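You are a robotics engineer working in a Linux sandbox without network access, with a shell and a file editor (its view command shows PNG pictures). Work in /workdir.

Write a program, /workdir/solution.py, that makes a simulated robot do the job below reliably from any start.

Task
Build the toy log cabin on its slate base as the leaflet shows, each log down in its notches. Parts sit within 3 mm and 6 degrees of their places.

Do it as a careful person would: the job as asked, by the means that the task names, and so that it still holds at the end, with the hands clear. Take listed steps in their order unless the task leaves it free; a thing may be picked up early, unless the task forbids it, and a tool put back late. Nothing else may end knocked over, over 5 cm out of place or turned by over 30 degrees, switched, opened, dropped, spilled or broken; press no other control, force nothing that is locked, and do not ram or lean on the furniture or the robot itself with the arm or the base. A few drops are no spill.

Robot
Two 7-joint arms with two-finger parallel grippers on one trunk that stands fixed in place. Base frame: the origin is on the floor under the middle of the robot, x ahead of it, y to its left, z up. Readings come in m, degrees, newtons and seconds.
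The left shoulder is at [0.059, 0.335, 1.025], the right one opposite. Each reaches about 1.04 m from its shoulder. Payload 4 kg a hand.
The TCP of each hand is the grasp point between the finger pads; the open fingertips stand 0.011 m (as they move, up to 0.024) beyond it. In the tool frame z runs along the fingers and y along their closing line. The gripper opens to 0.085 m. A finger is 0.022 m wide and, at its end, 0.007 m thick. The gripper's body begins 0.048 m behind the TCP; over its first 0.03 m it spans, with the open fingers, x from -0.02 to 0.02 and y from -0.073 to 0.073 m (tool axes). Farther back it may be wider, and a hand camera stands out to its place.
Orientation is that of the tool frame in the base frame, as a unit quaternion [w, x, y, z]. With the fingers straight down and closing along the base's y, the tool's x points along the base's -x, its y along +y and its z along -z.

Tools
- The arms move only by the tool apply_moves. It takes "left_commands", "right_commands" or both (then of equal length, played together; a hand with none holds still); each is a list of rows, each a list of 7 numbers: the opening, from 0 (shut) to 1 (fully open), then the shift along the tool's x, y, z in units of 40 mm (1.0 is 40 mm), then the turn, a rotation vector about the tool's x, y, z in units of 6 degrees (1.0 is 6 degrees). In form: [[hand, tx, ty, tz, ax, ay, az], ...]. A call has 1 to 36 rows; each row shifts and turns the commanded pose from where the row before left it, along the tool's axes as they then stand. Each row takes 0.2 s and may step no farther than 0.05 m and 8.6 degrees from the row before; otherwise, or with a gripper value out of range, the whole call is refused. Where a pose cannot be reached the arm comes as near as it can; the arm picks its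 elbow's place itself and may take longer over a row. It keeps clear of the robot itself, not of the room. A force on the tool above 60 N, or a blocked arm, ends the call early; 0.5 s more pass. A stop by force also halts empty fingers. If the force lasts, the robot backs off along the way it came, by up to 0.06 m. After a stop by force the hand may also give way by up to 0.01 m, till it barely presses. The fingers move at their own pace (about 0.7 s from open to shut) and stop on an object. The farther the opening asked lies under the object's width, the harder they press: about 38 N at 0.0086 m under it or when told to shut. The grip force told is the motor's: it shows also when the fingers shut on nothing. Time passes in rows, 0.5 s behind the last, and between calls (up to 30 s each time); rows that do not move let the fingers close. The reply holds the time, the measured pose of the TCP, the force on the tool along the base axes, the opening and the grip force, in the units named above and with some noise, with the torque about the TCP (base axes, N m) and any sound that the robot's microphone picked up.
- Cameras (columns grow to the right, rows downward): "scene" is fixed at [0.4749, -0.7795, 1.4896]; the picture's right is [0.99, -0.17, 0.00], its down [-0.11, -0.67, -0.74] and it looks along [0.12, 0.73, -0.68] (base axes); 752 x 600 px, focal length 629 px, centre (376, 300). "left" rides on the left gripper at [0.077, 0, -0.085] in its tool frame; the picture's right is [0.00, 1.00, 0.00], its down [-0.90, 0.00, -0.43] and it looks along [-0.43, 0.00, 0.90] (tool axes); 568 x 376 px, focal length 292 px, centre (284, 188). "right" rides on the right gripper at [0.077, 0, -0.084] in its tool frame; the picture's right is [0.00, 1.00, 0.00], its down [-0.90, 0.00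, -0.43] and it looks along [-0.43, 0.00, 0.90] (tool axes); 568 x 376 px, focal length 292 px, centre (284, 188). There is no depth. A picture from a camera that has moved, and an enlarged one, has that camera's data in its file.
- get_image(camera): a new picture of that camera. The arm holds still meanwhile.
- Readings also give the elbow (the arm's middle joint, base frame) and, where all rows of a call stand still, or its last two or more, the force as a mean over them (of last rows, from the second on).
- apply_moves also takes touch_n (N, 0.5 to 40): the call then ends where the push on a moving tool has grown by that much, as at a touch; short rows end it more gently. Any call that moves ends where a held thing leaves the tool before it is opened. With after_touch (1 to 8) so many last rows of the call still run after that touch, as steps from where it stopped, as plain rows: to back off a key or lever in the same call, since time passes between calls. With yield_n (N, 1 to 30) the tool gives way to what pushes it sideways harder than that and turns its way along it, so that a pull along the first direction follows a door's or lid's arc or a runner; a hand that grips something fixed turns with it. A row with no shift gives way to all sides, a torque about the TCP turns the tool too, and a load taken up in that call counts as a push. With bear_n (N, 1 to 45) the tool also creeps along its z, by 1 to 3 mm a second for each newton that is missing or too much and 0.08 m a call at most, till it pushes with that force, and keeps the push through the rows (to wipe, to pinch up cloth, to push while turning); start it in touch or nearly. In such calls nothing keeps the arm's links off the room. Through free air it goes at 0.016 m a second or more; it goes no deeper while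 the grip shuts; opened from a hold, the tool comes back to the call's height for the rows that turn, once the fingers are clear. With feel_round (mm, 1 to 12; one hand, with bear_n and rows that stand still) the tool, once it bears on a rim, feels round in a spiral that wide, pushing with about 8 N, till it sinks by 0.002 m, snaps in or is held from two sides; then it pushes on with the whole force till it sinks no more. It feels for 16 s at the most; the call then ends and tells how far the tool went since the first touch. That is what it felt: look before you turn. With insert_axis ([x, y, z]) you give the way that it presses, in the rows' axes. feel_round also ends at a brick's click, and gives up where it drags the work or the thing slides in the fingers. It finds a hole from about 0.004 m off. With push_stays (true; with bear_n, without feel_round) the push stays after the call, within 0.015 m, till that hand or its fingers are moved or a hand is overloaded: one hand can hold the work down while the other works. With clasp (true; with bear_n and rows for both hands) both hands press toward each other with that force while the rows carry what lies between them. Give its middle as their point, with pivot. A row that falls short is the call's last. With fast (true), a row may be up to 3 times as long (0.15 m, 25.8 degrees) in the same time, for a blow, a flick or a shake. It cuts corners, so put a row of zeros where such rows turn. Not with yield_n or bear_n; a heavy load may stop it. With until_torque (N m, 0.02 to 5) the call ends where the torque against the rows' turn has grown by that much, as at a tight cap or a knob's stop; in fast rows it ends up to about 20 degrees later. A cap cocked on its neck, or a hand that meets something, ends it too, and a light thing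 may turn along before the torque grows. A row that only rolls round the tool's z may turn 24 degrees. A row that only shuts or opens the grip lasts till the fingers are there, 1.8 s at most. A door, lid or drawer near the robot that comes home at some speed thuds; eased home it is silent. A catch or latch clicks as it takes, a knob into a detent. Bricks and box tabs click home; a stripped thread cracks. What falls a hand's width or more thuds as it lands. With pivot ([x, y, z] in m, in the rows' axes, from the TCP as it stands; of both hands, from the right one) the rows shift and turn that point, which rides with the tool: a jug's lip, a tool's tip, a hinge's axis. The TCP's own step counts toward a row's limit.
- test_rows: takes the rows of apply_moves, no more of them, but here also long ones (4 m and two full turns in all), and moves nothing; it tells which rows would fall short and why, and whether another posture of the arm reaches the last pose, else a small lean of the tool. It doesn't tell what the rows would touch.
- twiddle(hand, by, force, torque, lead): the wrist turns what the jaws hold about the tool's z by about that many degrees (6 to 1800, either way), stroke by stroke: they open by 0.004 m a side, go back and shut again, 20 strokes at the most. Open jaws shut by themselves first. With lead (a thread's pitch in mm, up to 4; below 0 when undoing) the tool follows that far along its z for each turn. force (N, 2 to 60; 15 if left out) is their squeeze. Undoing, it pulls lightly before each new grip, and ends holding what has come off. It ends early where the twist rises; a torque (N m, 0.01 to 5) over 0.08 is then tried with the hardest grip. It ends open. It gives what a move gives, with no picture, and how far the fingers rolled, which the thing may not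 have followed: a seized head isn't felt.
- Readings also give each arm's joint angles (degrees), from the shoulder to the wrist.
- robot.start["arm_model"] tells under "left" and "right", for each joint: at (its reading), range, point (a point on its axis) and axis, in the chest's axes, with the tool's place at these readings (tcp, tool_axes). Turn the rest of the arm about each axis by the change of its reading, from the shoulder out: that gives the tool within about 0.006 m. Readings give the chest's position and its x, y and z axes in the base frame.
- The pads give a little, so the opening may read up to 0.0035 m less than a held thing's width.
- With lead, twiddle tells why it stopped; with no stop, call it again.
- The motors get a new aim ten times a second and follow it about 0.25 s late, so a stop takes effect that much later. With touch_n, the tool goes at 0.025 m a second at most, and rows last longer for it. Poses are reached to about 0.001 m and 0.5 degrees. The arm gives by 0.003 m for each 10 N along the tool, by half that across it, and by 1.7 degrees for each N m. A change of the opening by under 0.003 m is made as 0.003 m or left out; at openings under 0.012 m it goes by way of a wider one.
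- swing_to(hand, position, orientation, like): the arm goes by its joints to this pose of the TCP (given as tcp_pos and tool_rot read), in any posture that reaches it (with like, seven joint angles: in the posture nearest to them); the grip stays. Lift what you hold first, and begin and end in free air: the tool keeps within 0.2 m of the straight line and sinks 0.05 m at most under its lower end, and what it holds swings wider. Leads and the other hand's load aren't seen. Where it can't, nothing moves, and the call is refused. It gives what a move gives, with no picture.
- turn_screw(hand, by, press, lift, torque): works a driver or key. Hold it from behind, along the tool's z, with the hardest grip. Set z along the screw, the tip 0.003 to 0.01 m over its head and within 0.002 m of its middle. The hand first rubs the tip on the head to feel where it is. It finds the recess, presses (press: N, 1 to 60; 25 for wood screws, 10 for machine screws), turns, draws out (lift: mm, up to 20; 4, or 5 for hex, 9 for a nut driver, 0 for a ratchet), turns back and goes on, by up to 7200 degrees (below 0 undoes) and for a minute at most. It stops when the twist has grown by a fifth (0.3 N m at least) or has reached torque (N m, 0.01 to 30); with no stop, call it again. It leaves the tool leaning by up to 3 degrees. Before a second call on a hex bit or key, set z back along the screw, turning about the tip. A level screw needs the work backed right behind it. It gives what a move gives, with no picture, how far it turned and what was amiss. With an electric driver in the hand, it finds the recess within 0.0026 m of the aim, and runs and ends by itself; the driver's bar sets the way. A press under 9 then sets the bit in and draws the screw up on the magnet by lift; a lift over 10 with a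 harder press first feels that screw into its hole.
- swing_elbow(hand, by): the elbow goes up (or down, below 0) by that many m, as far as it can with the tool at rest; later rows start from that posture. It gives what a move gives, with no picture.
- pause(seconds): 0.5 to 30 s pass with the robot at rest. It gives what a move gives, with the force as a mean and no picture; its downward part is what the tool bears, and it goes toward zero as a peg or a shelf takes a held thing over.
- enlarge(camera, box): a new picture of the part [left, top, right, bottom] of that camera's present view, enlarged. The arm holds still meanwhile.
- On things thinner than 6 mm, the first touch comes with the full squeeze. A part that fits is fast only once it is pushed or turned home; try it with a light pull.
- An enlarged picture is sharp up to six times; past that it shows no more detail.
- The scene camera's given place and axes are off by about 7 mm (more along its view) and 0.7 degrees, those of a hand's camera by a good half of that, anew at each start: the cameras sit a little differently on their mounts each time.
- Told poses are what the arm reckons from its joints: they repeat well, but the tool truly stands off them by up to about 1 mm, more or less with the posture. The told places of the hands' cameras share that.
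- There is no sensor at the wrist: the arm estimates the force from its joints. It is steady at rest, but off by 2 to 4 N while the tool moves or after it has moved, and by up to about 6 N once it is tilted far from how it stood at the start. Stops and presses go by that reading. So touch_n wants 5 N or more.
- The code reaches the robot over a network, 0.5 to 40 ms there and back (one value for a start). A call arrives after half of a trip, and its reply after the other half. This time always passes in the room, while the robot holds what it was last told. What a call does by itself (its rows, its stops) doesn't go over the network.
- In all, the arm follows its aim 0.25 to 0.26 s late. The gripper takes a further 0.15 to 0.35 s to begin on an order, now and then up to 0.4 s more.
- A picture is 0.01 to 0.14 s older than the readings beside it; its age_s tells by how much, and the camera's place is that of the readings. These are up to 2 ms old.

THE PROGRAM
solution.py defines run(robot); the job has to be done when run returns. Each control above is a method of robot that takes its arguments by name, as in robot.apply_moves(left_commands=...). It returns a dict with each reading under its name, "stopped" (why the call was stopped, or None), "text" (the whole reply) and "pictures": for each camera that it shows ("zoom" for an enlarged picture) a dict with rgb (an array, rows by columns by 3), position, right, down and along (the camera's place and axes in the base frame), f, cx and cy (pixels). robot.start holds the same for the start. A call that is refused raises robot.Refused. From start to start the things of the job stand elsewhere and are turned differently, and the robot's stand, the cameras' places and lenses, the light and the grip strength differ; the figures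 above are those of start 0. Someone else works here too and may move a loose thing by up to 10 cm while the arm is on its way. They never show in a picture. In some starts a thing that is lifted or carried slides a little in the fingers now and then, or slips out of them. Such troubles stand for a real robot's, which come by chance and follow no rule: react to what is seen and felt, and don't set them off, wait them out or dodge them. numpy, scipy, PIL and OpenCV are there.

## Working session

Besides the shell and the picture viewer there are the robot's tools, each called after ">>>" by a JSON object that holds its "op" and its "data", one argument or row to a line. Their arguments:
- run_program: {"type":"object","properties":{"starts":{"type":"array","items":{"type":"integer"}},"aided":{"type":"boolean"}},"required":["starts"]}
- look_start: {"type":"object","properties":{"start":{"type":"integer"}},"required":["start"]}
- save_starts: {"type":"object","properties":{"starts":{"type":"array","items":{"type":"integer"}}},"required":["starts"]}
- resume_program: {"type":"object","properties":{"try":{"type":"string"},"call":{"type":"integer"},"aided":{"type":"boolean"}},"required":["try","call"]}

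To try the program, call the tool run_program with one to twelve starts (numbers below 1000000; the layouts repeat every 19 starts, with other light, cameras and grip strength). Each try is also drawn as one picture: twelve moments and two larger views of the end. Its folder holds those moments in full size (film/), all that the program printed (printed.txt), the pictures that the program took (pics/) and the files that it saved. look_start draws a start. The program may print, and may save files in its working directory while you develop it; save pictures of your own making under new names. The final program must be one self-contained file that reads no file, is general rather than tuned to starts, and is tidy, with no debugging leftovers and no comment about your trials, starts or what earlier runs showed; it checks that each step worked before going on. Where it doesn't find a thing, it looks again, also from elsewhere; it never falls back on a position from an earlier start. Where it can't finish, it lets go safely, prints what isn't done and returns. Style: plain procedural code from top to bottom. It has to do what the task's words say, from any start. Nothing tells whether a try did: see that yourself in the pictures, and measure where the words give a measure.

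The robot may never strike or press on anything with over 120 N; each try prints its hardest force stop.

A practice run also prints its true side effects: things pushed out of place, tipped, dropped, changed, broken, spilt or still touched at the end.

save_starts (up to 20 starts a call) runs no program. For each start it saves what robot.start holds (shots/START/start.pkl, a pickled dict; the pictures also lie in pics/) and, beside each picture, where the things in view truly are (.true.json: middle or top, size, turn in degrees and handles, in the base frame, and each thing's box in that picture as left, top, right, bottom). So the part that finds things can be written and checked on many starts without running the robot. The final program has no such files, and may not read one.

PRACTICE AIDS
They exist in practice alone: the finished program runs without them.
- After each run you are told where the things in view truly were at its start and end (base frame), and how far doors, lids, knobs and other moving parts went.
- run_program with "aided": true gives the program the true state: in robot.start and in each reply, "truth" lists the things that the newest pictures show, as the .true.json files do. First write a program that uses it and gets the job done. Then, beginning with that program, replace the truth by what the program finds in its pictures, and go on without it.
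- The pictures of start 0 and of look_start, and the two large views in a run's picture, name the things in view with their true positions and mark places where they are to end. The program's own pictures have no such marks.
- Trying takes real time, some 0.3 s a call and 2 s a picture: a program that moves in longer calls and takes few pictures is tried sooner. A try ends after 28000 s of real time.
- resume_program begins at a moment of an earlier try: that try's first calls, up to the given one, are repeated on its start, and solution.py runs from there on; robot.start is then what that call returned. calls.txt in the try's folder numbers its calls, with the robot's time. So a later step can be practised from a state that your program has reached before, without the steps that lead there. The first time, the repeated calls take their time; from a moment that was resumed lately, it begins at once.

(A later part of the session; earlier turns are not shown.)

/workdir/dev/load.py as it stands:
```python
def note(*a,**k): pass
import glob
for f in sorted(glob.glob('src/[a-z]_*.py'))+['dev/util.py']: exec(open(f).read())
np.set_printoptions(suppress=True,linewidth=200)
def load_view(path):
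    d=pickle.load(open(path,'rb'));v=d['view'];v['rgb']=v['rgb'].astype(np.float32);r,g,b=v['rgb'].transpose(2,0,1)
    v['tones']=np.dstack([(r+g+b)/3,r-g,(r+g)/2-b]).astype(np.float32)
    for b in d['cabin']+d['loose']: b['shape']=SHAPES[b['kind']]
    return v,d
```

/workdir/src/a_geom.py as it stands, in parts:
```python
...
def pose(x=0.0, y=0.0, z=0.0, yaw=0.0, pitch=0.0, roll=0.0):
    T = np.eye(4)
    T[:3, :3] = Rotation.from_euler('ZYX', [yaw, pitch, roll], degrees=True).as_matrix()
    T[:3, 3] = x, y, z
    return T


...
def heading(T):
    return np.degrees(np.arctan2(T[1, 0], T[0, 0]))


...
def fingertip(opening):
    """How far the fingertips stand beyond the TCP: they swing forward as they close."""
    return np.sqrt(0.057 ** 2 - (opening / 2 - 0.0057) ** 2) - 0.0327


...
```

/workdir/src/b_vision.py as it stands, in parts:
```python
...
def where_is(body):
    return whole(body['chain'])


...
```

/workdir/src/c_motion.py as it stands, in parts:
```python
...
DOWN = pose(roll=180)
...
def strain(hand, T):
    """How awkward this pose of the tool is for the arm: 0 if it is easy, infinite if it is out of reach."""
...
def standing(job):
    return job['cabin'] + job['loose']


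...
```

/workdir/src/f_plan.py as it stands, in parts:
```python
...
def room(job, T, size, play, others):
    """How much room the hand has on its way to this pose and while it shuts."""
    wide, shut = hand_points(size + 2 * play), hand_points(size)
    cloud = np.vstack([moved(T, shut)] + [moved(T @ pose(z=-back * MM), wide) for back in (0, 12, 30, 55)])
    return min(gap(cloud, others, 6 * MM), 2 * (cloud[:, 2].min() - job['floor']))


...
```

```bash
cd /workdir && cat runs/014_start4/notes.txt | grep -v '~detect' | cut -c1-190 | head -120
```

```text
   0 survey {} 0.74 
   0 mounts [1.7 1.4 -4.1 -0.4 0.1 0.2] [-2.5 1.4 -3.8 -0.2 0.1 0.3] 
  68 ~STATE lower back long log call 28
  68 PLAN lower back long log left 2.5 [6. 5. 6.] [0.77 0.23 0.77 9.8  8.21 0.97] [  0.75   0.07   0.79   7.07 -10.65 -95.42] 
  85 pre 0.99 tool [-0.7 -0.2 -0.1 -0.1 0.0 0.0] part [-0.1 0.0 -0.3 -0.0 -0.0 -0.1] #1
  91 grip 0.0268 [-0.5, 0.4, -0.7] [-0.0 -0.7 0.1 0.1 -0.1 -0.1] 
  96 load 1 0.96 0.91 tool [-0.3 0.1 -0.4 0.0 -0.1 -0.1] grip [-1.3 0.3 -1.3 -0.2 -0.0 1.1] #2
  97 ready [-0.1 -0.2 10.2] [3.7, 72.9, -51.2, 42.1, 44.5, 67.5, 61.9] 
  99 touch [ 0.2 -0.   0.1] [-2.8, 1.0, 2.0] 
 100 eased [-0.1 -0.1 0.4 0.0 0.0 0.0] [-1.3, 0.4, -1.0] 
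 104 seat lower back long log [0.0 0.7 0.1 -0.2 0.2 0.0] 
 104 confirm 0.97 #3
 104 ~STATE lower left stub log call 41
 104 PLAN lower left stub log left 0.6 [6.  4.9 6. ] [ 0.54  0.16  0.76  9.81  1.94 11.2 ] [ 0.66  0.14  0.78  9.97 -0.82 -4.71] 
 109 pre 0.93 tool [-0.2 0.1 -0.2 0.0 -0.0 -0.0] part [0.0 -0.0 -0.1 -0.0 0.0 -0.0] #4
 115 grip 0.064 [-2.5, 1.7, 3.3] [0.0 0.1 -0.6 0.0 -0.1 -0.3] 
 118 load 1 0.88 0.97 tool [-0.3 0.4 -0.1 0.0 -0.1 -0.0] grip [0.0 1.2 -1.8 0.3 -0.0 0.2] #5
 119 ~short [-0.3 -0.4 0.4 -0.0 -0.3 -0.3] [5.6, 55.1, -26.0, 74.5, 32.9, 47.9, -36.1] 
 120 ready [ 0.   0.4 10.2] [5.6, 55.1, -26.0, 74.4, 32.8, 48.1, -36.0] 
 122 ~stopped stopped in row 3 (left hand): the force on the tool changed by as much as was asked; the commanded pose now lies on the row's line, as far along as the tool got 
 122 touch [ 0.4 -0.9 -0.8] [-2.5, 1.4, 0.3] 
 123 centre [ 0.3 -0.9 -0.8] [-5.0, 1.5, 1.1] 
 124 eased [0.1 -0.3 0.7 -0.2 0.0 0.1] [-1.3, 1.3, -0.3] 
 128 seat lower left stub log [-0.6 0.4 0.0 0.2 -0.0 0.1] 
 128 confirm 0.96 #6
 128 ~STATE lower right stub log call 56
 128 PLAN lower right stub log right 0.9 [6.  3.8 6. ] [  0.55  -0.12   0.76  19.18  -5.66 -16.43] [ 0.65  0.01  0.78 19.93 -1.64 -4.71] 
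 136 pre 0.86 tool [-0.1 -0.4 0.4 -0.1 -0.1 -0.1] part [-0.1 0.0 -0.0 -0.0 -0.0 -0.1] #7
 142 grip 0.064 [0.1, 1.9, 1.1] [-0.3 0.2 0.1 -0.2 0.1 0.0] 
 145 load 1 0.88 0.94 tool [-0.1 -0.1 0.6 0.0 -0.1 -0.0] grip [0.0 0.6 -1.3 -0.2 0.1 0.4] #8
 146 ~short [0.1 0.0 0.9 -0.4 -0.1 0.1] [31.2, 55.7, -9.1, 70.4, 31.0, 43.0, -61.3] 
 148 ~short [-0.4 -0.3 -0.4 -0.4 -0.1 0.1] [31.2, 55.6, -9.1, 70.6, 30.9, 43.0, -61.4] 
 149 ready [0.4 0.2 9.9] [31.1, 55.7, -9.1, 70.4, 30.9, 43.1, -61.2] 
 150 touch [ 0.7  0.2 -1.1] [-0.4, 0.9, 4.2] 
 151 centre [ 0.6  0.1 -1.1] [-1.4, -0.4, 5.0] 
 152 eased [-0.0 0.1 -0.0 0.0 0.0 0.0] [0.5, 1.2, 2.8] 
 156 seat lower right stub log [-0.1 0.6 0.2 0.4 -0.1 -0.1] 
 156 confirm 0.93 #9
 156 ~STATE lower left short log call 73
 156 PLAN lower left short log left 1.4 [5.4 6.  6. ] [ 0.59  0.31  0.77  2.35 19.86 83.25] [ 0.7   0.14  0.8  19.93 -1.64 -4.71] 
 166 pre 0.92 tool [0.3 0.2 0.1 -0.0 -0.0 -0.0] part [-0.0 0.0 0.2 0.0 0.0 0.0] #10
 172 grip 0.0268 [-2.9, 0.8, -0.4] [-0.1 -0.2 -0.5 0.2 0.0 -0.1] 
 177 load 1 0.94 0.97 tool [0.4 0.4 -0.2 0.0 -0.1 -0.0] grip [-0.0 0.0 0.1 -1.2 -0.1 0.1] #11
 179 ready [ 0.2  0.2 10.1] [7.4, 53.3, -23.0, 77.1, 40.5, 38.5, -42.6] 
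 180 touch [ 0.2 -0.2 -0. ] [-1.6, 2.2, 2.3] 
 181 centre [ 0.6  0.1 -0. ] [-0.6, 1.7, 2.1] 
 182 eased [-0.2 0.2 0.3 0.1 0.0 -0.1] [-0.6, 0.6, -0.4] 
 186 seat lower left short log [0.9 1.0 -0.0 -0.3 0.0 -0.2] 
 186 confirm 0.87 #12
 186 ~STATE lower right short log call 88
 186 PLAN lower right short log right 1.7 [4.4 6.  6. ] [  0.62  -0.26   0.77  -0.16 -10.   -90.93] [ 0.7   0.01  0.8   9.97 -0.82 -4.71] 
 196 pre 0.91 tool [-1.0 0.2 0.2 0.1 0.0 -0.0] part [-0.0 0.0 -0.1 0.0 0.0 -0.0] #13
 199 ~stopped stopped in row 8 (right hand): the force on the tool changed by as much as was asked; the commanded pose now lies on the row's line, as far along as the tool got 
 199 blocked 0.012447631236077585 
 229 survey {} 0.7398 
 229 PLAN lower right short log right 1.4 [6. 6. 6.] [  0.61  -0.19   0.77   0.06 -20.   -89.82] [ 0.69  0.01  0.8  19.93 -1.65 -4.72] 
 244 pre 0.88 tool [-1.0 0.1 0.2 0.1 -0.0 -0.0] part [-0.1 -0.0 0.1 0.0 -0.0 0.1] #14
 249 grip 0.0268 [1.4, 1.1, 1.7] [-0.2 -0.2 0.8 0.1 0.2 -0.1] 
 254 load 1 0.79 0.94 tool [-0.3 -0.4 1.0 -0.0 -0.1 -0.0] grip [-1.1 -0.0 -0.7 -0.5 -0.1 0.4] #15
 256 ready [ 0.1 -0.4  9.7] [30.4, 58.3, -6.9, 60.6, 25.7, 48.0, -53.7] 
 257 touch [-0.3  0.1 -0.2] [-1.8, 1.4, 3.2] 
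 258 eased [0.1 0.0 0.1 0.0 0.0 0.0] [-0.3, 1.7, 1.1] 
 262 seat lower right short log [1.0 0.8 0.4 0.0 -0.1 -0.3] 
 262 confirm 0.89 #16
 262 ~STATE upper back long log call 125
 262 PLAN upper back long log left 2.2 [5. 6. 6.] [ 0.77  0.28  0.77 19.93  8.02 -0.41] [  0.75   0.07   0.81   6.   -20.63 -96.13] 
 271 pre 1.00 tool [0.5 -0.4 -0.1 0.0 -0.1 0.0] part [0.2 -0.0 -0.2 -0.0 0.0 -0.0] #17
 273 ~short [0.5 -1.1 0.0 0.0 0.1 -0.1] [-5.1, 57.8, -30.4, 70.5, 52.6, 47.5, -41.9] 
 278 grip 0.0268 [-2.0, 0.5, -1.0] [0.3 -0.3 0.3 0.0 0.1 0.0] 
 283 load 1 0.96 0.94 tool [-0.4 -0.3 -0.5 -0.0 0.1 -0.1] grip [-0.4 -0.0 -0.0 -0.9 0.2 0.3] #18
 285 ~short [-0.5 -0.3 0.5 0.1 -0.1 -0.2] [-4.7, 75.3, -65.1, 46.3, 48.4, 65.4, 63.6] 
 286 ~short [-0.5 -0.4 0.2 0.1 -0.1 -0.2] [-4.7, 75.3, -65.1, 46.3, 48.4, 65.4, 63.6] 
 287 ~short [0.7 -0.4 -0.5 0.1 -0.2 -0.2] [-4.7, 75.2, -65.1, 46.4, 48.3, 65.4, 63.5] 
 287 ready [ 0.4  0.3 10.7] [-4.7, 75.2, -65.1, 46.4, 48.3, 65.4, 63.5] 
 289 ~stopped stopped in row 3 (left hand): the force on the tool changed by as much as was asked; the commanded pose now lies on the row's line, as far along as the tool got 
 289 touch [0.4 0.1 0.6] [-0.9, 0.3, 1.5] 
 290 centre [0.1 0.  0.5] [-1.7, 1.0, 0.5] 
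 291 eased [0.2 -0.2 0.5 0.0 0.0 0.0] [-2.0, 0.9, 0.4] 
 294 seat upper back long log [-0.1 0.2 0.2 0.0 0.0 0.2] 
 294 confirm 0.91 #19
 294 ~STATE upper left stub log call 143
 294 PLAN upper left stub log left 0.8 [6.  4.9 6. ] [ 0.54  0.08  0.76  9.11  4.11 24.29] [ 0.66  0.14  0.8   9.97 -0.82 -4.72] 
 301 pre 0.96 tool [0.2 0.2 -0.4 0.0 -0.2 0.0] part [0.0 0.0 0.1 -0.0 0.0 0.1] #20
 306 grip 0.064 [-1.6, 1.9, -0.8] [0.2 0.1 -0.4 0.3 -0.0 -0.2] 
 309 load 1 0.85 0.92 tool [-0.0 -0.0 -0.2 -0.0 -0.0 -0.0] grip [0.1 2.2 -0.8 -0.1 -0.0 -0.1] #21
 311 ~short [-0.2 0.2 -0.7 0.1 0.2 -0.3] [2.0, 55.2, -34.4, 73.0, 39.6, 53.5, -39.7] 
 312 ~short [-0.0 -0.7 0.6 0.1 0.2 -0.3] [1.9, 55.3, -34.3, 73.1, 39.6, 53.3, -39.6] 
 313 ~short [-0.2 0.3 -0.5 0.1 0.2 -0.3] [2.0, 55.1, -34.3, 73.1, 39.6, 53.4, -39.7] 
 313 ready [ 0.3 -0.2 10.5] [2.0, 55.1, -34.3, 73.1, 39.6, 53.4, -39.7] 
 314 touch [ 0.7 -0.5 -0.6] [-1.3, 0.5, 1.3] 
 316 centre [-0.5  0.4 -0.6] [-1.3, 0.5, 2.4] 
 316 eased [0.0 0.2 0.5 0.1 -0.1 0.0] [-1.4, 0.0, 0.2] 
 321 seat upper left stub log [-1.1 1.1 0.0 0.0 -0.0 0.1] 
 321 confirm 0.90 #22
 321 ~STATE upper right stub log call 159
 321 PLAN upper right stub log right 0.6 [6.  4.6 6. ] [ 0.53 -0.04  0.76  9.87  1.58  9.1 ] [ 0.65  0.01  0.8   9.97 -0.82 -4.72] 
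 329 pre 0.96 tool [-0.2 -0.5 0.4 0.0 0.0 0.0] part [-0.0 -0.1 0.2 -0.0 0.0 -0.3] #23
 331 ~short [1.0 0.9 1.1 -0.4 -0.2 0.1] [26.9, 43.1, -12.4, 94.2, 22.5, 36.7, -44.0] 
 336 grip 0.064 [-0.5, 0.6, 0.7] [0.5 0.4 0.5 -0.4 -0.1 0.2] 
 339 load 1 0.90 0.90 tool [-0.4 -0.3 0.5 0.0 -0.1 -0.1] grip [0.1 1.3 -1.6 -0.8 -0.0 0.1] #24
 340 ~short [0.5 0.7 0.6 -0.5 0.3 0.0] [28.5, 59.3, -10.0, 54.1, 17.2, 61.1, -45.9] 
 342 ready [ 0.2 -0.4  9.8] [28.5, 59.2, -10.0, 54.2, 17.2, 61.0, -46.0] 
 343 touch [-0.1 -0.6 -0.8] [-1.0, 0.8, 4.8] 
 344 centre [-0.6  0.3 -0.7] [-0.9, 2.8, 5.3] 
 345 eased [-0.7 -0.3 0.6 -0.0 0.2 -0.1] [-0.9, 0.5, 0.7] 
 349 seat upper right stub log [-0.6 1.5 0.2 0.0 -0.2 -0.3] 
 349 confirm 0.86 #25
 349 ~STATE upper left short log call 176
 349 PLAN upper left short log left 1.6 [6. 6. 6.] [  0.53   0.35   0.77  -0.2  -10.   -91.14] [ 0.71  0.14  0.82  9.97 -0.82 -4.72] 
 354 short [-2.9 -2.7 -2.8 -0.4 0.2 0.2] [-23.9, -0.4, -6.3, 111.8, -5.2, 54.1, 19.8] 
 360 pre 0.92 tool [-1.3 -0.0 0.1 0.0 -0.0 0.0] part [-0.0 -0.0 0.0 0.0 0.0 -0.0] #26
 365 grip 0.0268 [-1.4, 0.3, 1.0] [-0.9 -0.1 -0.1 0.2 -0.4 -0.4] 
 370 load 1 0.91 0.92 tool [-0.5 -0.1 -0.4 -0.0 0.1 -0.0] grip [0.1 0.0 -0.4 0.6 -0.2 0.3] #27
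 372 ready [ 0.3  0.4 10.2] [7.2, 56.8, -25.3, 61.0, 29.1, 58.0, -28.8] 
 373 ~stopped stopped in row 3 (left hand): the force on the tool changed by as much as was asked; the commanded pose now lies on the row's line, as far along as the tool got 
 373 touch [0.1 0.5 4.8] [-0.3, 0.8, -2.1] 
 376 press [0.5 0.3 0.5] [-0.6, 0.4, 1.6] 
 378 centre [-0.2  0.2  0.1] [-1.0, 0.9, 2.4] 
 378 eased [0.4 0.0 0.4 -0.1 -0.0 -0.1] [-1.4, 0.8, -0.2] 
 382 seat upper left short log [0.3 0.6 0.2 -0.2 -0.2 -0.6] 
```

View /workdir/start0/pics/000_scene.png

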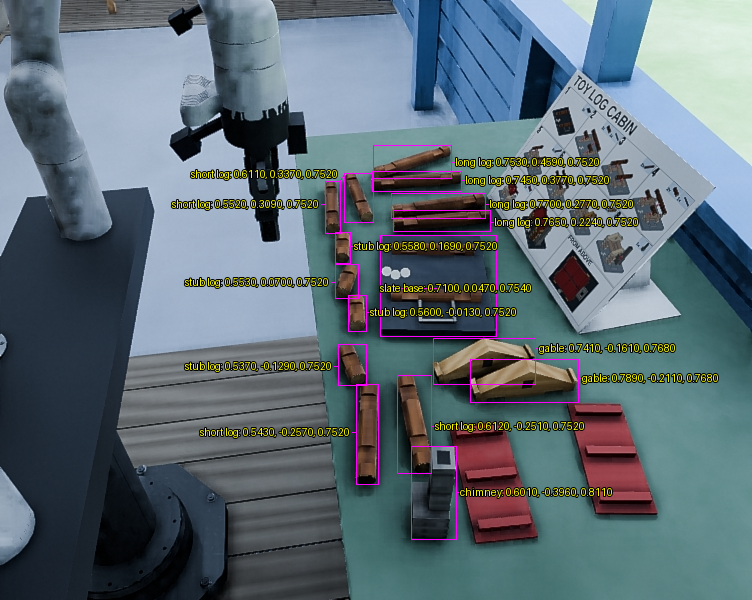

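```bash
cd /workdir && grep -v '~' runs/015_start2/notes.txt | grep -A32 'PLAN back roof' | cut -c1-200 | head -60
```

```text
 565 PLAN back roof right [6. 6. 6.] [ 0.79 -0.36  0.77 49.94  2.36  2.7 ] [ 0.74  0.06  0.89 21.87 -2.35 -6.13] 
 572 pre 0.91 tool [0.5 -1.1 -0.7 0.1 0.1 -0.0] part [0.1 0.0 -0.1 0.0 0.0 0.0] #81
 578 grip 0.012 [-2.0, 2.0, 2.2] [0.3 1.1 -0.6 -0.5 0.5 0.1] 
 583 load 1 0.91 0.90 tool [-0.5 0.7 1.3 0.0 -0.1 -0.0] grip [0.3 0.1 0.4 -0.0 -0.5 -0.1] #82
 586 ready [-0.5 -0.1 10.4] [32.3, 66.4, -15.8, 26.6, 31.7, 72.7, -48.6] 
 587 touch [-0.1 -0.2 -1.3] [-0.1, 1.0, 3.8] 
 587 PROBE down 0.92 seen [-2.1 3.0 0.0 -0.3 -0.0 -0.1] held [-1.9 0.8 -2.3 -0.1 -0.6 0.1] tool [1.4 -1.6 -0.2 -0.2 -0.5 -0.1] [-0.1, 1.0, 3.8] #83
 587 PROBE centred 0.92 seen [-2.1 3.0 -0.0 -0.3 0.0 -0.1] held [-1.9 0.8 -2.3 -0.1 -0.5 0.1] tool [1.4 -1.6 -0.2 -0.2 -0.5 -0.1] [-0.1, 1.0, 3.8] #84
 589 PROBE eased 0.91 seen [-2.2 3.1 -0.1 -0.3 0.1 -0.1] held [-2.3 1.3 -2.8 -0.1 -0.5 0.1] tool [2.0 -1.2 -0.3 -0.2 -0.6 -0.0] [0.3, 0.9, 4.4] #85
 591 PROBE open 0.95 seen [-1.1 2.8 -0.2 -0.3 0.3 0.2] held [-2.4 1.3 -2.7 -0.1 -0.5 0.1] tool [1.9 -1.1 -0.3 -0.2 -0.6 -0.0] [-0.5, 1.0, 3.8] #86
 594 PROBE back 0.96 seen [-0.6 2.8 -0.4 -0.2 0.4 0.1] held [-44.7 2.1 32.6 -0.1 -0.5 0.1] tool [2.0 -1.5 -0.0 -0.2 -0.5 0.0] [0.0, 2.5, 0.7] #87
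 594 seat back roof [-0.6 2.8 -0.5 -0.2 0.5 0.2] 
 594 confirm 0.96 #88
 594 PLAN front roof right [6. 6. 6.] [ 0.69 -0.39  0.77 14.97  1.    3.83] [ 0.65  0.07  0.88 42.75 -4.59 -6.13] 
 601 pre 0.95 tool [0.4 -0.2 0.2 -0.1 0.0 -0.1] part [-0.0 -0.0 0.0 0.0 0.0 -0.0] #89
 608 grip 0.012 [-1.2, 1.1, 1.5] [0.5 0.6 0.8 -0.4 0.4 0.6] 
 613 load 1 0.92 0.90 tool [1.6 -1.8 0.1 -0.1 -0.2 -0.1] grip [0.9 -0.1 -0.3 0.0 -0.1 0.1] #90
 617 ready [-1.2 -0.3 10.7] [52.6, 48.7, 7.7, 79.2, 53.2, 37.4, -94.8] 
 619 touch [-1.4  0.1  4.8] [-0.7, 2.2, 0.5] 
 622 press [-1.7 -1.   2.6] [-3.9, 1.1, 7.1] 
 624 press [-2.1 -1.   2.1] [-5.1, 1.4, 9.5] 
 626 press [-2.7 -1.8  1.6] [-6.3, 1.5, 12.8] 
 627 press [-4.3 -2.5  0.6] [-8.8, 0.6, 16.6] 
 627 PROBE down 0.89 seen [-1.1 -2.8 -0.5 2.2 -0.6 -0.9] held [-2.6 -4.5 1.3 -0.2 0.8 -0.4] tool [-0.1 -0.4 1.6 0.2 -0.6 -0.1] [-8.8, 0.6, 16.6] #91
 630 centre [-4.  -1.7  0.7] [-3.0, 3.3, 17.4] 
 630 PROBE centred 0.91 seen [0.1 -1.9 -0.2 2.1 -0.2 -0.8] held [-2.3 -4.1 1.2 -0.6 1.1 -0.5] tool [-1.0 0.0 1.0 0.3 -0.4 -0.2] [-3.0, 3.3, 17.4] #92
 632 PROBE eased 0.89 seen [-0.6 -1.8 -0.0 2.3 -0.7 -1.3] held [-1.2 -2.3 1.9 -0.2 0.5 -0.2] tool [0.7 -1.9 1.9 -0.3 -0.5 0.2] [-1.1, 2.7, 3.2] #93
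 634 PROBE open 0.91 seen [1.7 0.5 0.4 0.4 -2.9 -1.1] held [-0.8 -1.4 1.2 0.2 0.1 -0.1] tool [-1.1 -1.1 0.7 0.2 -0.0 -0.4] [-1.5, 1.8, 1.2] #94
 637 PROBE back 0.97 seen [2.4 0.2 0.6 0.5 -2.6 -1.1] held [14.0 -1.7 53.9 0.2 0.1 -0.1] tool [-1.8 -1.4 0.7 0.1 0.1 -0.4] [-0.4, 2.3, -0.1] #95
 637 seat front roof [1.9 0.5 1.2 0.4 -3.0 -0.9] 
 637 confirm 0.97 #96
 637 END cpu 49 
```

```bash
cd /workdir && python3 dev/mont.py x 2 0.8 runs/015_start2/v082.jpg runs/015_start2/v083.jpg runs/015_start2/v088.jpg runs/015_start2/v090.jpg runs/015_start2/v091.jpg runs/015_start2/v096.jpg; cat dev/mont.py
```

```text
import sys
from PIL import Image
out=sys.argv[1]; cols=int(sys.argv[2]); sc=float(sys.argv[3]); fs=sys.argv[4:]
ims=[Image.open(f).convert('RGB') for f in fs]
ims=[i.resize((int(i.width*sc),int(i.height*sc)),Image.LANCZOS) for i in ims]
w=max(i.width for i in ims);h=max(i.height for i in ims)
M=Image.new('RGB',(w*cols,h*((len(ims)+cols-1)//cols)))
for k,i in enumerate(ims): M.paste(i,(k%cols*w,k//cols*h))
M.save(out)Traceback (most recent call last):
    format = EXTENSION[ext]
             ~~~~~~~~~^^^^^
KeyError: ''

The above exception was the direct cause of the following exception:

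Traceback (most recent call last):
  File "/workdir/dev/mont.py", line 9, in <module>
    M.save(out)
    ~~~~~~^^^^^
ValueError: unknown file extension: 
```

```bash
cd /workdir && python3 dev/mont.py dev/m.png 2 0.8 runs/015_start2/v082.jpg runs/015_start2/v083.jpg runs/015_start2/v088.jpg runs/015_start2/v090.jpg runs/015_start2/v091.jpg runs/015_start2/v096.jpg
```

```text
(no output)
```

View /workdir/dev/m.png

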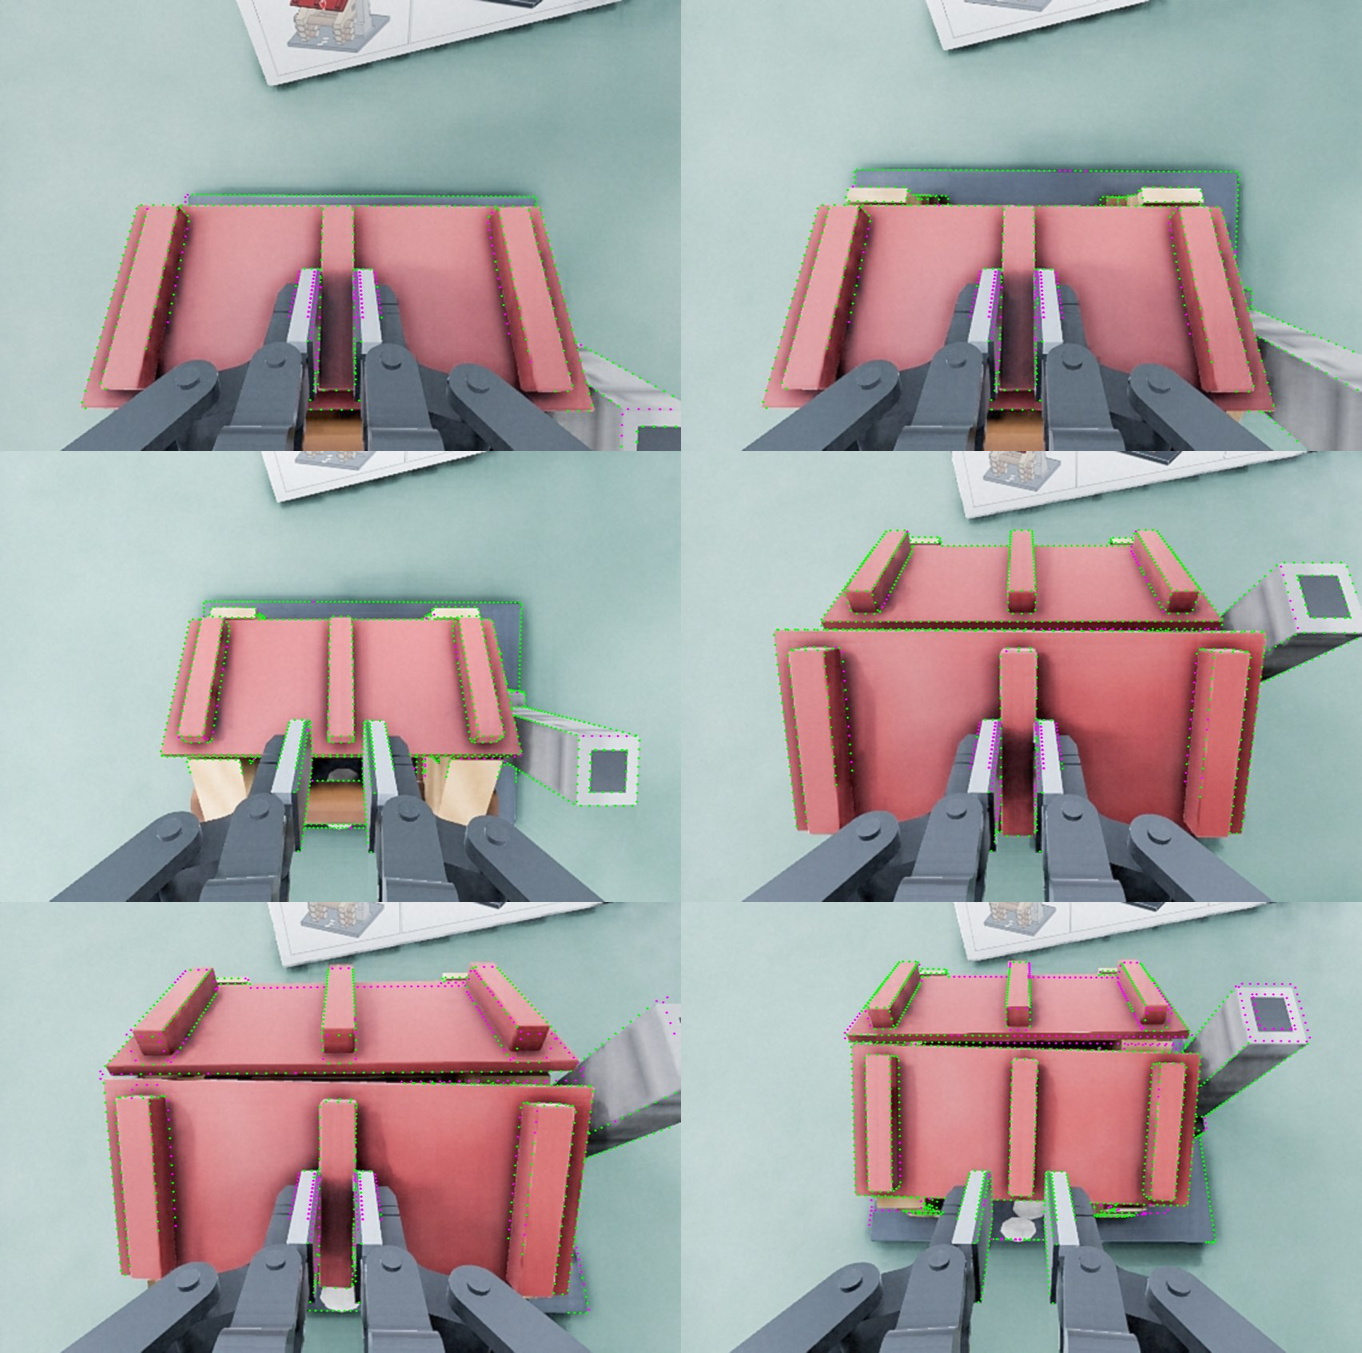

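```bash
cd /workdir && for r in runs/014_start*; do echo "$r: $(grep -E 'PLAN|left the tool|LOST|SOUND|blocked| pre 0\.[0-5]' $r/notes.txt | awk '/PLAN/{n++; p=$3" "$4" "$5" "$6; next} {printf "[%d %s t=%s %s %s] ", n, p, $1, $2, $3}' | cut -c1-420)"; done; cat runs/014_start13/printed.txt | head -5; head -c 1500 runs/014_start13/calls.txt
```

```text
runs/014_start1: 
runs/014_start10: 
runs/014_start11: 
runs/014_start12: 
runs/014_start13: [1 lower back long log t=86 pre 0.00] [2 lower back long log t=134 stopped stopped] [2 lower back long log t=134 LOST 0.0] 
runs/014_start2: [4 lower left short log t=162 pre 0.19] 
runs/014_start4: [5 lower right short log t=199 blocked 0.012447631236077585] 
runs/014_start5: [6 upper back long log t=223 stopped stopped] [6 upper back long log t=223 LOST 0.0] 
runs/014_start6: 
runs/014_start7: [16 back roof right 7.2 t=512 pre 0.26] 
runs/014_start8: 
runs/014_start9: 
Not done: ['front roof']
1 6.5 s apply_moves
2 13.1 s apply_moves
3 16.4 s apply_moves
4 16.4 s get_image
5 18.9 s apply_moves
6 18.9 s get_image
7 21.9 s apply_moves
8 21.9 s get_image
9 24.4 s apply_moves
10 24.4 s get_image
11 27.2 s apply_moves
12 30.6 s apply_moves
13 30.6 s get_image
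14 33.1 s apply_moves
15 33.1 s get_image
16 36.1 s apply_moves
17 36.1 s get_image
18 38.6 s apply_moves
19 38.6 s get_image
20 50.1 s apply_moves
21 50.1 s get_image
22 55.9 s apply_moves
23 55.9 s get_image
24 60.5 s apply_moves
25 64.2 s apply_moves
26 64.2 s get_image
27 70.0 s apply_moves
28 70.0 s get_image
29 86.1 s apply_moves
30 86.1 s get_image
31 89.7 s apply_moves
32 89.7 s get_image
33 92.2 s apply_moves
34 92.2 s get_image
35 95.2 s apply_moves
36 95.2 s get_image
37 97.7 s apply_moves
38 97.8 s get_image
39 100.1 s apply_moves
40 103.4 s apply_moves
41 103.5 s get_image
42 106.0 s apply_moves
43 106.0 s get_image
44 109.0 s apply_moves
45 109.0 s get_image
46 111.5 s apply_moves
47 111.5 s get_image
48 121.8 s apply_moves
49 127.0 s apply_moves
50 127.0 s get_image
51 128.2 s apply_moves
52 130.4 s apply_moves
53 132.3 s apply_moves
54 133.7 s apply_moves
55 137.2 s apply_moves
56 137.2 s get_image
57 139.8 s apply_moves
58 139.8 s get_image
59 142.7 s apply_moves
60 142.7 s get_image
61 145.3 s apply_moves
62 145.3 s get_image
63 147.6 s apply_moves
64 151.0 s apply_moves
65 151.0 s get_image
66 153.5 s apply_moves
67 153.6 s get_image
68 156.5 s apply_moves
69 156.5 s get_image
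70 159.1 s apply_mo
```

```bash
cd /workdir && python3 - <<'P'
import pickle,glob
for f in ['runs/014_start4/v049.pkl','runs/014_start4/v052.pkl','runs/014_start6/v051.pkl']:
    try:
        exec(open('dev/load.py').read())
        v,d=load_view(f)
        print(f,[(t['name'],t['centre']) for t in d['truth']]); print(d['truth'][0])
    except Exception as e: print(f,e)
P
```

```text
dev/util.py could not find MARK
dev/util.py could not find MARK
dev/util.py could not find MARK
```

```bash
cd /workdir && cat dev/util.py | head -40; python3 - <<'P'
import pickle,glob
exec(open('dev/load.py').read())
for f in ['runs/014_start4/v049.pkl','runs/014_start4/v052.pkl','runs/014_start6/v051.pkl']:
    v,d=load_view(f)
    print(f,[(t['name'],t['centre']) for t in d['truth']]); print(d['truth'][0])
P
```

```text
import json, glob, sys, pickle, time
from PIL import Image
def load_pic(path):
    path = path[:-4] if path.endswith('.png') else path
    p = json.load(open(path + '.json'))
    for k in ('position', 'right', 'down', 'along'): p[k] = np.array(p[k])
    p['rgb'] = np.array(Image.open(path + '.png').convert('RGB'))
    return p
def overlay(pic, view, bodies, wanted=None, k=2, gamma=0.7):
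    im = (255 * (np.asarray(pic['rgb']) / 255) ** gamma).astype(np.uint8)
    im = cv2.resize(im, None, fx=k, fy=k, interpolation=cv2.INTER_CUBIC)
    m = scan(outline(view, bodies, wanted if wanted is not None else bodies + view['riders']), 3)
    ok = (m['peak'] * (np.abs(m['peak_at']) < 1.2)).max(1, initial=0) > 0.3
    for a, o in zip(m['at'], ok):
        cv2.circle(im, tuple(int(v) for v in ((a + 0.5) * k - 0.5) * 16), 18, (0, 255, 0) if o else (255, 0, 255), -1, cv2.LINE_AA, 4)
    return im
def montage(ims, cols, path='dev/m.png'):
    h = max(i.shape[0] for i in ims); w = max(i.shape[1] for i in ims)
    M = np.zeros((h * ((len(ims) + cols - 1) // cols), w * cols, 3), np.uint8)
    for n, i in enumerate(ims): M[n // cols * h:n // cols * h + i.shape[0], n % cols * w:n % cols * w + i.shape[1]] = i
    Image.fromarray(M).save(path)
def fmt(v): return '[' + ' '.join('%.2f' % x for x in np.r_[v[:3] * 1000, np.degrees(v[3:])]) + ']'
def ortho(pic, view, T, xs, ys, k=6, grid=10):
    # plane z=0 of pose T, extents in mm, k px per mm
    X, Y = np.meshgrid(np.arange(xs[0], xs[1], 1 / k), np.arange(ys[1], ys[0], -1 / k))
    P = np.stack([X, Y, 0 * X], -1) * MM
    uv = pixels(view, moved(inv(whole(view['chain'])) @ T, P)).astype(np.float32)
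    im = cv2.remap((255 * (np.asarray(pic['rgb']) / 255) ** 0.7).astype(np.uint8), uv, None, cv2.INTER_CUBIC)
    o = im.copy()
    for x in range(-(-xs[0] // grid) * grid, xs[1], grid):
        cv2.line(o, (int((x - xs[0]) * k), 0), (int((x - xs[0]) * k), im.shape[0]), (255, 255, 0), 1); cv2.putText(im, str(x), (int((x - xs[0]) * k) + 2, 12), 0, 0.4, (255, 255, 255)); cv2.putText(o, str(x), (int((x - xs[0]) * k) + 2, 12), 0, 0.4, (255, 255, 255))
    for y in range(-(-ys[0] // grid) * grid, ys[1], grid):
        cv2.line(o, (0, int((ys[1] - y) * k)), (im.shape[1], int((ys[1] - y) * k)), (255, 255, 0), 1); cv2.putText(im, str(y), (0, int((ys[1] - y) * k) - 2), 0, 0.4, (255, 255, 255)); cv2.putText(o, str(y), (0, int((ys[1] - y) * k) - 2), 0, 0.4, (255, 255, 255))
    return cv2.addWeighted(im, 0.7, o, 0.3, 0)
runs/014_start4/v049.pkl [('slate base', [0.703, 0.054, 0.754]), ('long log', [0.66, 0.074, 0.816]), ('stub log', [0.666, 0.138, 0.768]), ('stub log', [0.666, 0.139, 0.792]), ('short log', [0.71, 0.135, 0.804]), ('short log', [0.711, 0.135, 0.78]), ('long log', [0.75, 0.065, 0.816]), ('stub log', [0.656, 0.009, 0.792]), ('stub log', [0.655, 0.009, 0.768]), ('short log', [0.701, 0.005, 0.804]), ('short log', [0.7, 0.005, 0.78]), ('long log', [0.75, 0.066, 0.792]), ('long log', [0.75, 0.066, 0.768]), ('gable', [0.71, 0.135, 0.844]), ('gable', [0.701, 0.005, 0.844]), ('chimney', [0.697, -0.034, 0.827])]
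{'name': 'slate base', 'centre': [0.703, 0.054, 0.754], 'size': [0.26, 0.19, 0.028], 'yaw': -95.0, 'tilt': 0, 'foot_top_z': [0.74, 0.768]}
runs/014_start4/v052.pkl [('slate base', [0.703, 0.054, 0.754]), ('long log', [0.661, 0.074, 0.816]), ('stub log', [0.666, 0.138, 0.768]), ('stub log', [0.666, 0.139, 0.792]), ('short log', [0.71, 0.135, 0.804]), ('short log', [0.711, 0.135, 0.78]), ('long log', [0.75, 0.066, 0.816]), ('stub log', [0.656, 0.009, 0.792]), ('stub log', [0.655, 0.009, 0.768]), ('short log', [0.701, 0.005, 0.804]), ('short log', [0.701, 0.005, 0.78]), ('long log', [0.75, 0.066, 0.792]), ('long log', [0.75, 0.066, 0.768]), ('gable', [0.711, 0.135, 0.844]), ('gable', [0.702, 0.005, 0.844]), ('chimney', [0.697, -0.034, 0.827])]
{'name': 'slate base', 'centre': [0.703, 0.054, 0.754], 'size': [0.26, 0.19, 0.028], 'yaw': -95.0, 'tilt': 0, 'foot_top_z': [0.74, 0.768]}
runs/014_start6/v051.pkl [('slate base', [0.717, 0.035, 0.754]), ('long log', [0.674, 0.06, 0.816]), ('stub log', [0.688, 0.123, 0.768]), ('stub log', [0.688, 0.123, 0.792]), ('short log', [0.732, 0.114, 0.804]), ('short log', [0.732, 0.114, 0.78]), ('long log', [0.763, 0.042, 0.816]), ('stub log', [0.662, -0.004, 0.768]), ('stub log', [0.662, -0.004, 0.792]), ('short log', [0.707, -0.013, 0.78]), ('short log', [0.706, -0.013, 0.804]), ('long log', [0.764, 0.041, 0.792]), ('long log', [0.764, 0.041, 0.768]), ('gable', [0.731, 0.115, 0.844]), ('gable', [0.705, -0.012, 0.844]), ('chimney', [0.7, -0.049, 0.827])]
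{'name': 'slate base', 'centre': [0.717, 0.035, 0.754], 'size': [0.26, 0.19, 0.028], 'yaw': -101.0, 'tilt': 0, 'foot_top_z': [0.74, 0.768]}
```

```bash
cd /workdir && grep -h STATE runs/014_start12/notes.txt | tail -2; grep -h 'PLAN back roof' runs/014_start*/notes.txt | cut -c1-170; cat > dev/t22.py <<'P'
exec(open('dev/load.py').read())
f=sorted(glob.glob('runs/014_start12/state*.pkl'))[-1]
job=pickle.load(open(f,'rb'))
slot=[s for s in job['slots'] if not s['part']][0]; print(slot['name'], where_is(job['cabin'][0])[:3,3], heading(where_is(job['cabin'][0])))
for p in job['loose']: print(p['kind'], where_is(p)[:3,3].round(3), round(heading(where_is(p))))
seat=where_is(job['cabin'][0])@slot['T']
for hand in job['hands']:
  for yaw in (0,180):
    for lean in range(20,66,5):
        T=pose(0,0,0.01,yaw)@pose(pitch=-lean)@DOWN@pose(z=-fingertip(0.012))
        pl=seat@T
        r=pl[:3,3]-hand['wrist']*pl[:3,2]-hand['shoulder']
        picks=[round(strain(hand,where_is(p)@pose(yaw=y)@T),1) for p in job['loose'] for y in (0,180)]
        if yaw==0: print(hand['name'],yaw,lean,'place %.1f spare %.0f'%(strain(hand,pl),(hand['upper arm']+hand['forearm']-np.linalg.norm(r))*1e3),'room %.1f'%(room(job,pl,0.012,0.003,job['cabin'])*1e3),picks,[round(room(job,where_is(p)@T,0.012,0.003,[q for q in standing(job) if q is not p])*1e3,1) for p in job['loose']])
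P
python3 dev/t22.py
python3 - <<'P'
import glob,re,numpy as np
for tag,col in (('pre',2),('load',3),('load',4),('confirm',2)):
    v=np.array([float(l.split()[col]) for f in glob.glob('/workdir/runs/014_*/notes.txt') for l in open(f) if len(l.split())>1 and l.split()[1]==tag])
    print(tag,col,len(v),np.sort(v)[:14],np.percentile(v,[10,50]))
P
python3 - <<'P'
import json,glob
for s in range(19):
    t=json.load(open(glob.glob('/workdir/shots/%d/pics/*scene*.true.json'%s)[0]))
    t=t if isinstance(t,list) else t.get('things',t)
    b=[x for x in t if x['name']=='slate base']
    print(s,[(x['centre'][:2],x['yaw']) for x in b],end='; ')
P
```

```text
 446 ~STATE stone chimney call 239
 478 ~STATE back roof call 258
 514 PLAN back roof right 4.6 [6. 6. 6.] [  0.88  -0.36   0.77  45.85 -19.95 -23.52] [ 0.75  0.02  0.89 21.74 -3.35 -8.77] 
 597 PLAN back roof right 16.9 [6. 6. 6.] [ 0.68 -0.35  0.77 49.99 -0.91 -1.05] [ 0.75  0.02  0.89 21.73 -3.43 -8.96] 
 709 PLAN back roof right 4.7 [6. 6. 6.] [ 0.66 -0.2   0.77  7.51 49.43 81.36] [ 0.75  0.02  0.89 21.76 -3.24 -8.47] 
 826 PLAN back roof right 4.7 [6. 6. 6.] [ 0.66 -0.2   0.77  7.57 49.42 81.29] [ 0.75  0.02  0.89 21.76 -3.22 -8.42] 
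 499 PLAN back roof right 5.7 [6. 6. 6.] [ 0.87 -0.36  0.77 49.95 -2.33 -2.68] [ 0.75  0.07  0.89 21.19  5.92 15.6 ] 
 587 PLAN back roof right 16.5 [6. 6. 6.] [ 0.7  -0.35  0.77 50.   -0.64 -0.74] [ 0.75  0.07  0.89 21.18  5.95 15.7 ] 
 701 PLAN back roof 
 761 PLAN back roof 
 505 PLAN back roof right 14.2 [6. 6. 6.] [  0.83  -0.38   0.77  52.96 -14.85 -15.66] [ 0.78  0.06  0.89 26.88  2.55  5.41] 
 596 PLAN back roof right 22.3 [6. 6. 6.] [ 0.68 -0.4   0.77 54.99 -0.79 -0.82] [ 0.78  0.06  0.89 26.86  2.75  5.85] 
 712 PLAN back roof right 6.0 [6. 6. 6.] [ 0.72 -0.2   0.77 -5.84 54.69 96.1 ] [ 0.78  0.06  0.89 26.86  2.74  5.82] 
 830 PLAN back roof right 6.0 [6. 6. 6.] [ 0.72 -0.2   0.77 -5.46 54.73 95.7 ] [ 0.78  0.06  0.89 26.86  2.73  5.8 ] 
 478 PLAN back roof 
 504 PLAN back roof 
 532 PLAN back roof 
 560 PLAN back roof 
 613 PLAN back roof right 11.4 [6. 6. 6.] [ 0.8  -0.38  0.77 49.98  1.31  1.5 ] [ 0.73  0.06  0.89 21.96 -1.38 -3.59] 
 522 PLAN back roof right 12.0 [6. 6. 6.] [ 0.79 -0.36  0.77 49.94  2.36  2.7 ] [ 0.74  0.06  0.89 21.87 -2.35 -6.13] 
 607 PLAN back roof right 17.8 [6. 6. 6.] [ 0.68 -0.39  0.77 49.89  3.3   3.79] [ 0.74  0.06  0.89 21.87 -2.36 -6.15] 
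 721 PLAN back roof right 5.5 [6. 6. 6.] [ 0.72 -0.17  0.77  5.06 49.74 84.19] [ 0.74  0.06  0.89 21.88 -2.32 -6.06] 
 839 PLAN back roof right 5.5 [6. 6. 6.] [ 0.72 -0.17  0.77  5.33 49.72 83.89] [ 0.74  0.06  0.89 21.88 -2.32 -6.06] 
 559 PLAN back roof right 12.2 [6. 6. 6.] [ 0.8  -0.39  0.77 49.7   5.43  6.23] [ 0.74  0.07  0.89 21.93 -1.81 -4.72] 
 482 PLAN back roof right 12.3 [6. 6. 6.] [ 0.81 -0.33  0.77 49.98  1.24  1.42] [  0.74   0.05   0.9   21.58  -4.28 -11.23] 
 507 PLAN back roof right 7.2 [6. 6. 6.] [ 0.87 -0.33  0.77 49.98  1.31  1.5 ] [ 0.78  0.05  0.89 20.76  7.28 19.33] 
 539 PLAN back roof right 7.2 [6. 6. 6.] [ 0.88 -0.28  0.77 49.99  0.91  1.05] [ 0.78  0.05  0.89 20.77  7.26 19.26] 
back roof [0.76199872 0.04999393 0.75603328] -105.70706101306503
roof [ 0.693 -0.364  0.741] -1
roof [ 0.82  -0.385  0.742] 5
left 0 20 place inf spare -126 room 6.0 [inf, inf, inf, inf] [6.0, 6.0]
left 0 25 place inf spare -99 room 6.0 [inf, inf, inf, inf] [6.0, 6.0]
left 0 30 place inf spare -70 room 6.0 [inf, inf, inf, inf] [6.0, 6.0]
left 0 35 place inf spare -42 room 6.0 [inf, inf, inf, inf] [6.0, 6.0]
left 0 40 place inf spare -13 room 6.0 [inf, inf, inf, inf] [6.0, 6.0]
left 0 45 place 0.6 spare 16 room 6.0 [inf, inf, inf, inf] [6.0, 6.0]
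left 0 50 place 0.0 spare 45 room 6.0 [inf, inf, inf, inf] [6.0, 6.0]
left 0 55 place 0.0 spare 73 room 6.0 [inf, inf, inf, inf] [6.0, 6.0]
left 0 60 place 0.0 spare 101 room 6.0 [inf, inf, inf, inf] [6.0, 6.0]
left 0 65 place 0.0 spare 127 room 6.0 [inf, inf, inf, inf] [6.0, np.float64(-1.3)]
right 0 20 place inf spare -146 room 6.0 [0.0, inf, 0.0, inf] [6.0, 6.0]
right 0 25 place inf spare -125 room 6.0 [0.5, inf, 0.0, inf] [6.0, 6.0]
right 0 30 place inf spare -104 room 6.0 [1.3, inf, 0.0, inf] [6.0, 6.0]
right 0 35 place inf spare -83 room 6.0 [0.5, inf, 0.4, inf] [6.0, 6.0]
right 0 40 place inf spare -62 room 6.0 [4.8, inf, 0.7, inf] [6.0, 6.0]
right 0 45 place inf spare -42 room 6.0 [7.3, inf, 0.3, inf] [6.0, 6.0]
right 0 50 place inf spare -22 room 6.0 [10.5, inf, 5.3, inf] [6.0, 6.0]
right 0 55 place inf spare -3 room 6.0 [14.1, inf, 7.6, inf] [6.0, 6.0]
right 0 60 place 0.8 spare 15 room 6.0 [18.2, inf, 10.2, inf] [6.0, 6.0]
right 0 65 place 0.1 spare 32 room 6.0 [inf, inf, inf, inf] [6.0, np.float64(-1.3)]
pre 2 194 [0.   0.19 0.26 0.61 0.62 0.63 0.8  0.83 0.84 0.84 0.85 0.85 0.85 0.85] [0.87  0.935]
load 3 220 [0.59 0.61 0.61 0.63 0.64 0.65 0.65 0.67 0.73 0.75 0.76 0.76 0.77 0.77] [0.809 0.89 ]
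load 4 220 [0.43 0.61 0.69 0.69 0.71 0.73 0.73 0.75 0.76 0.77 0.77 0.79 0.81 0.82] [0.849 0.93 ]
confirm 2 172 [0.75 0.78 0.8  0.83 0.83 0.84 0.84 0.84 0.84 0.85 0.86 0.86 0.87 0.87] [0.88 0.94]
0 [([0.71, 0.047], -100.0)]; 1 [([0.718, 0.01], -99.0)]; 2 [([0.709, 0.046], -96.0)]; 3 [([0.704, 0.043], -84.0)]; 4 [([0.703, 0.054], -95.0)]; 5 [([0.71, 0.056], -93.0)]; 6 [([0.717, 0.035], -101.0)]; 7 [([0.763, 0.029], -71.0)]; 8 [([0.721, 0.052], -96.0)]; 9 [([0.703, 0.011], -94.0)]; 10 [([0.723, 0.042], -74.0)]; 11 [([0.748, 0.04], -85.0)]; 12 [([0.758, 0.036], -106.0)]; 13 [([0.701, 0.048], -94.0)]; 14 [([0.703, 0.057], -89.0)]; 15 [([0.757, 0.009], -88.0)]; 16 [([0.703, 0.009], -95.0)]; 17 [([0.732, 0.035], -78.0)]; 18 [([0.718, 0.055], -91.0)]; 
```

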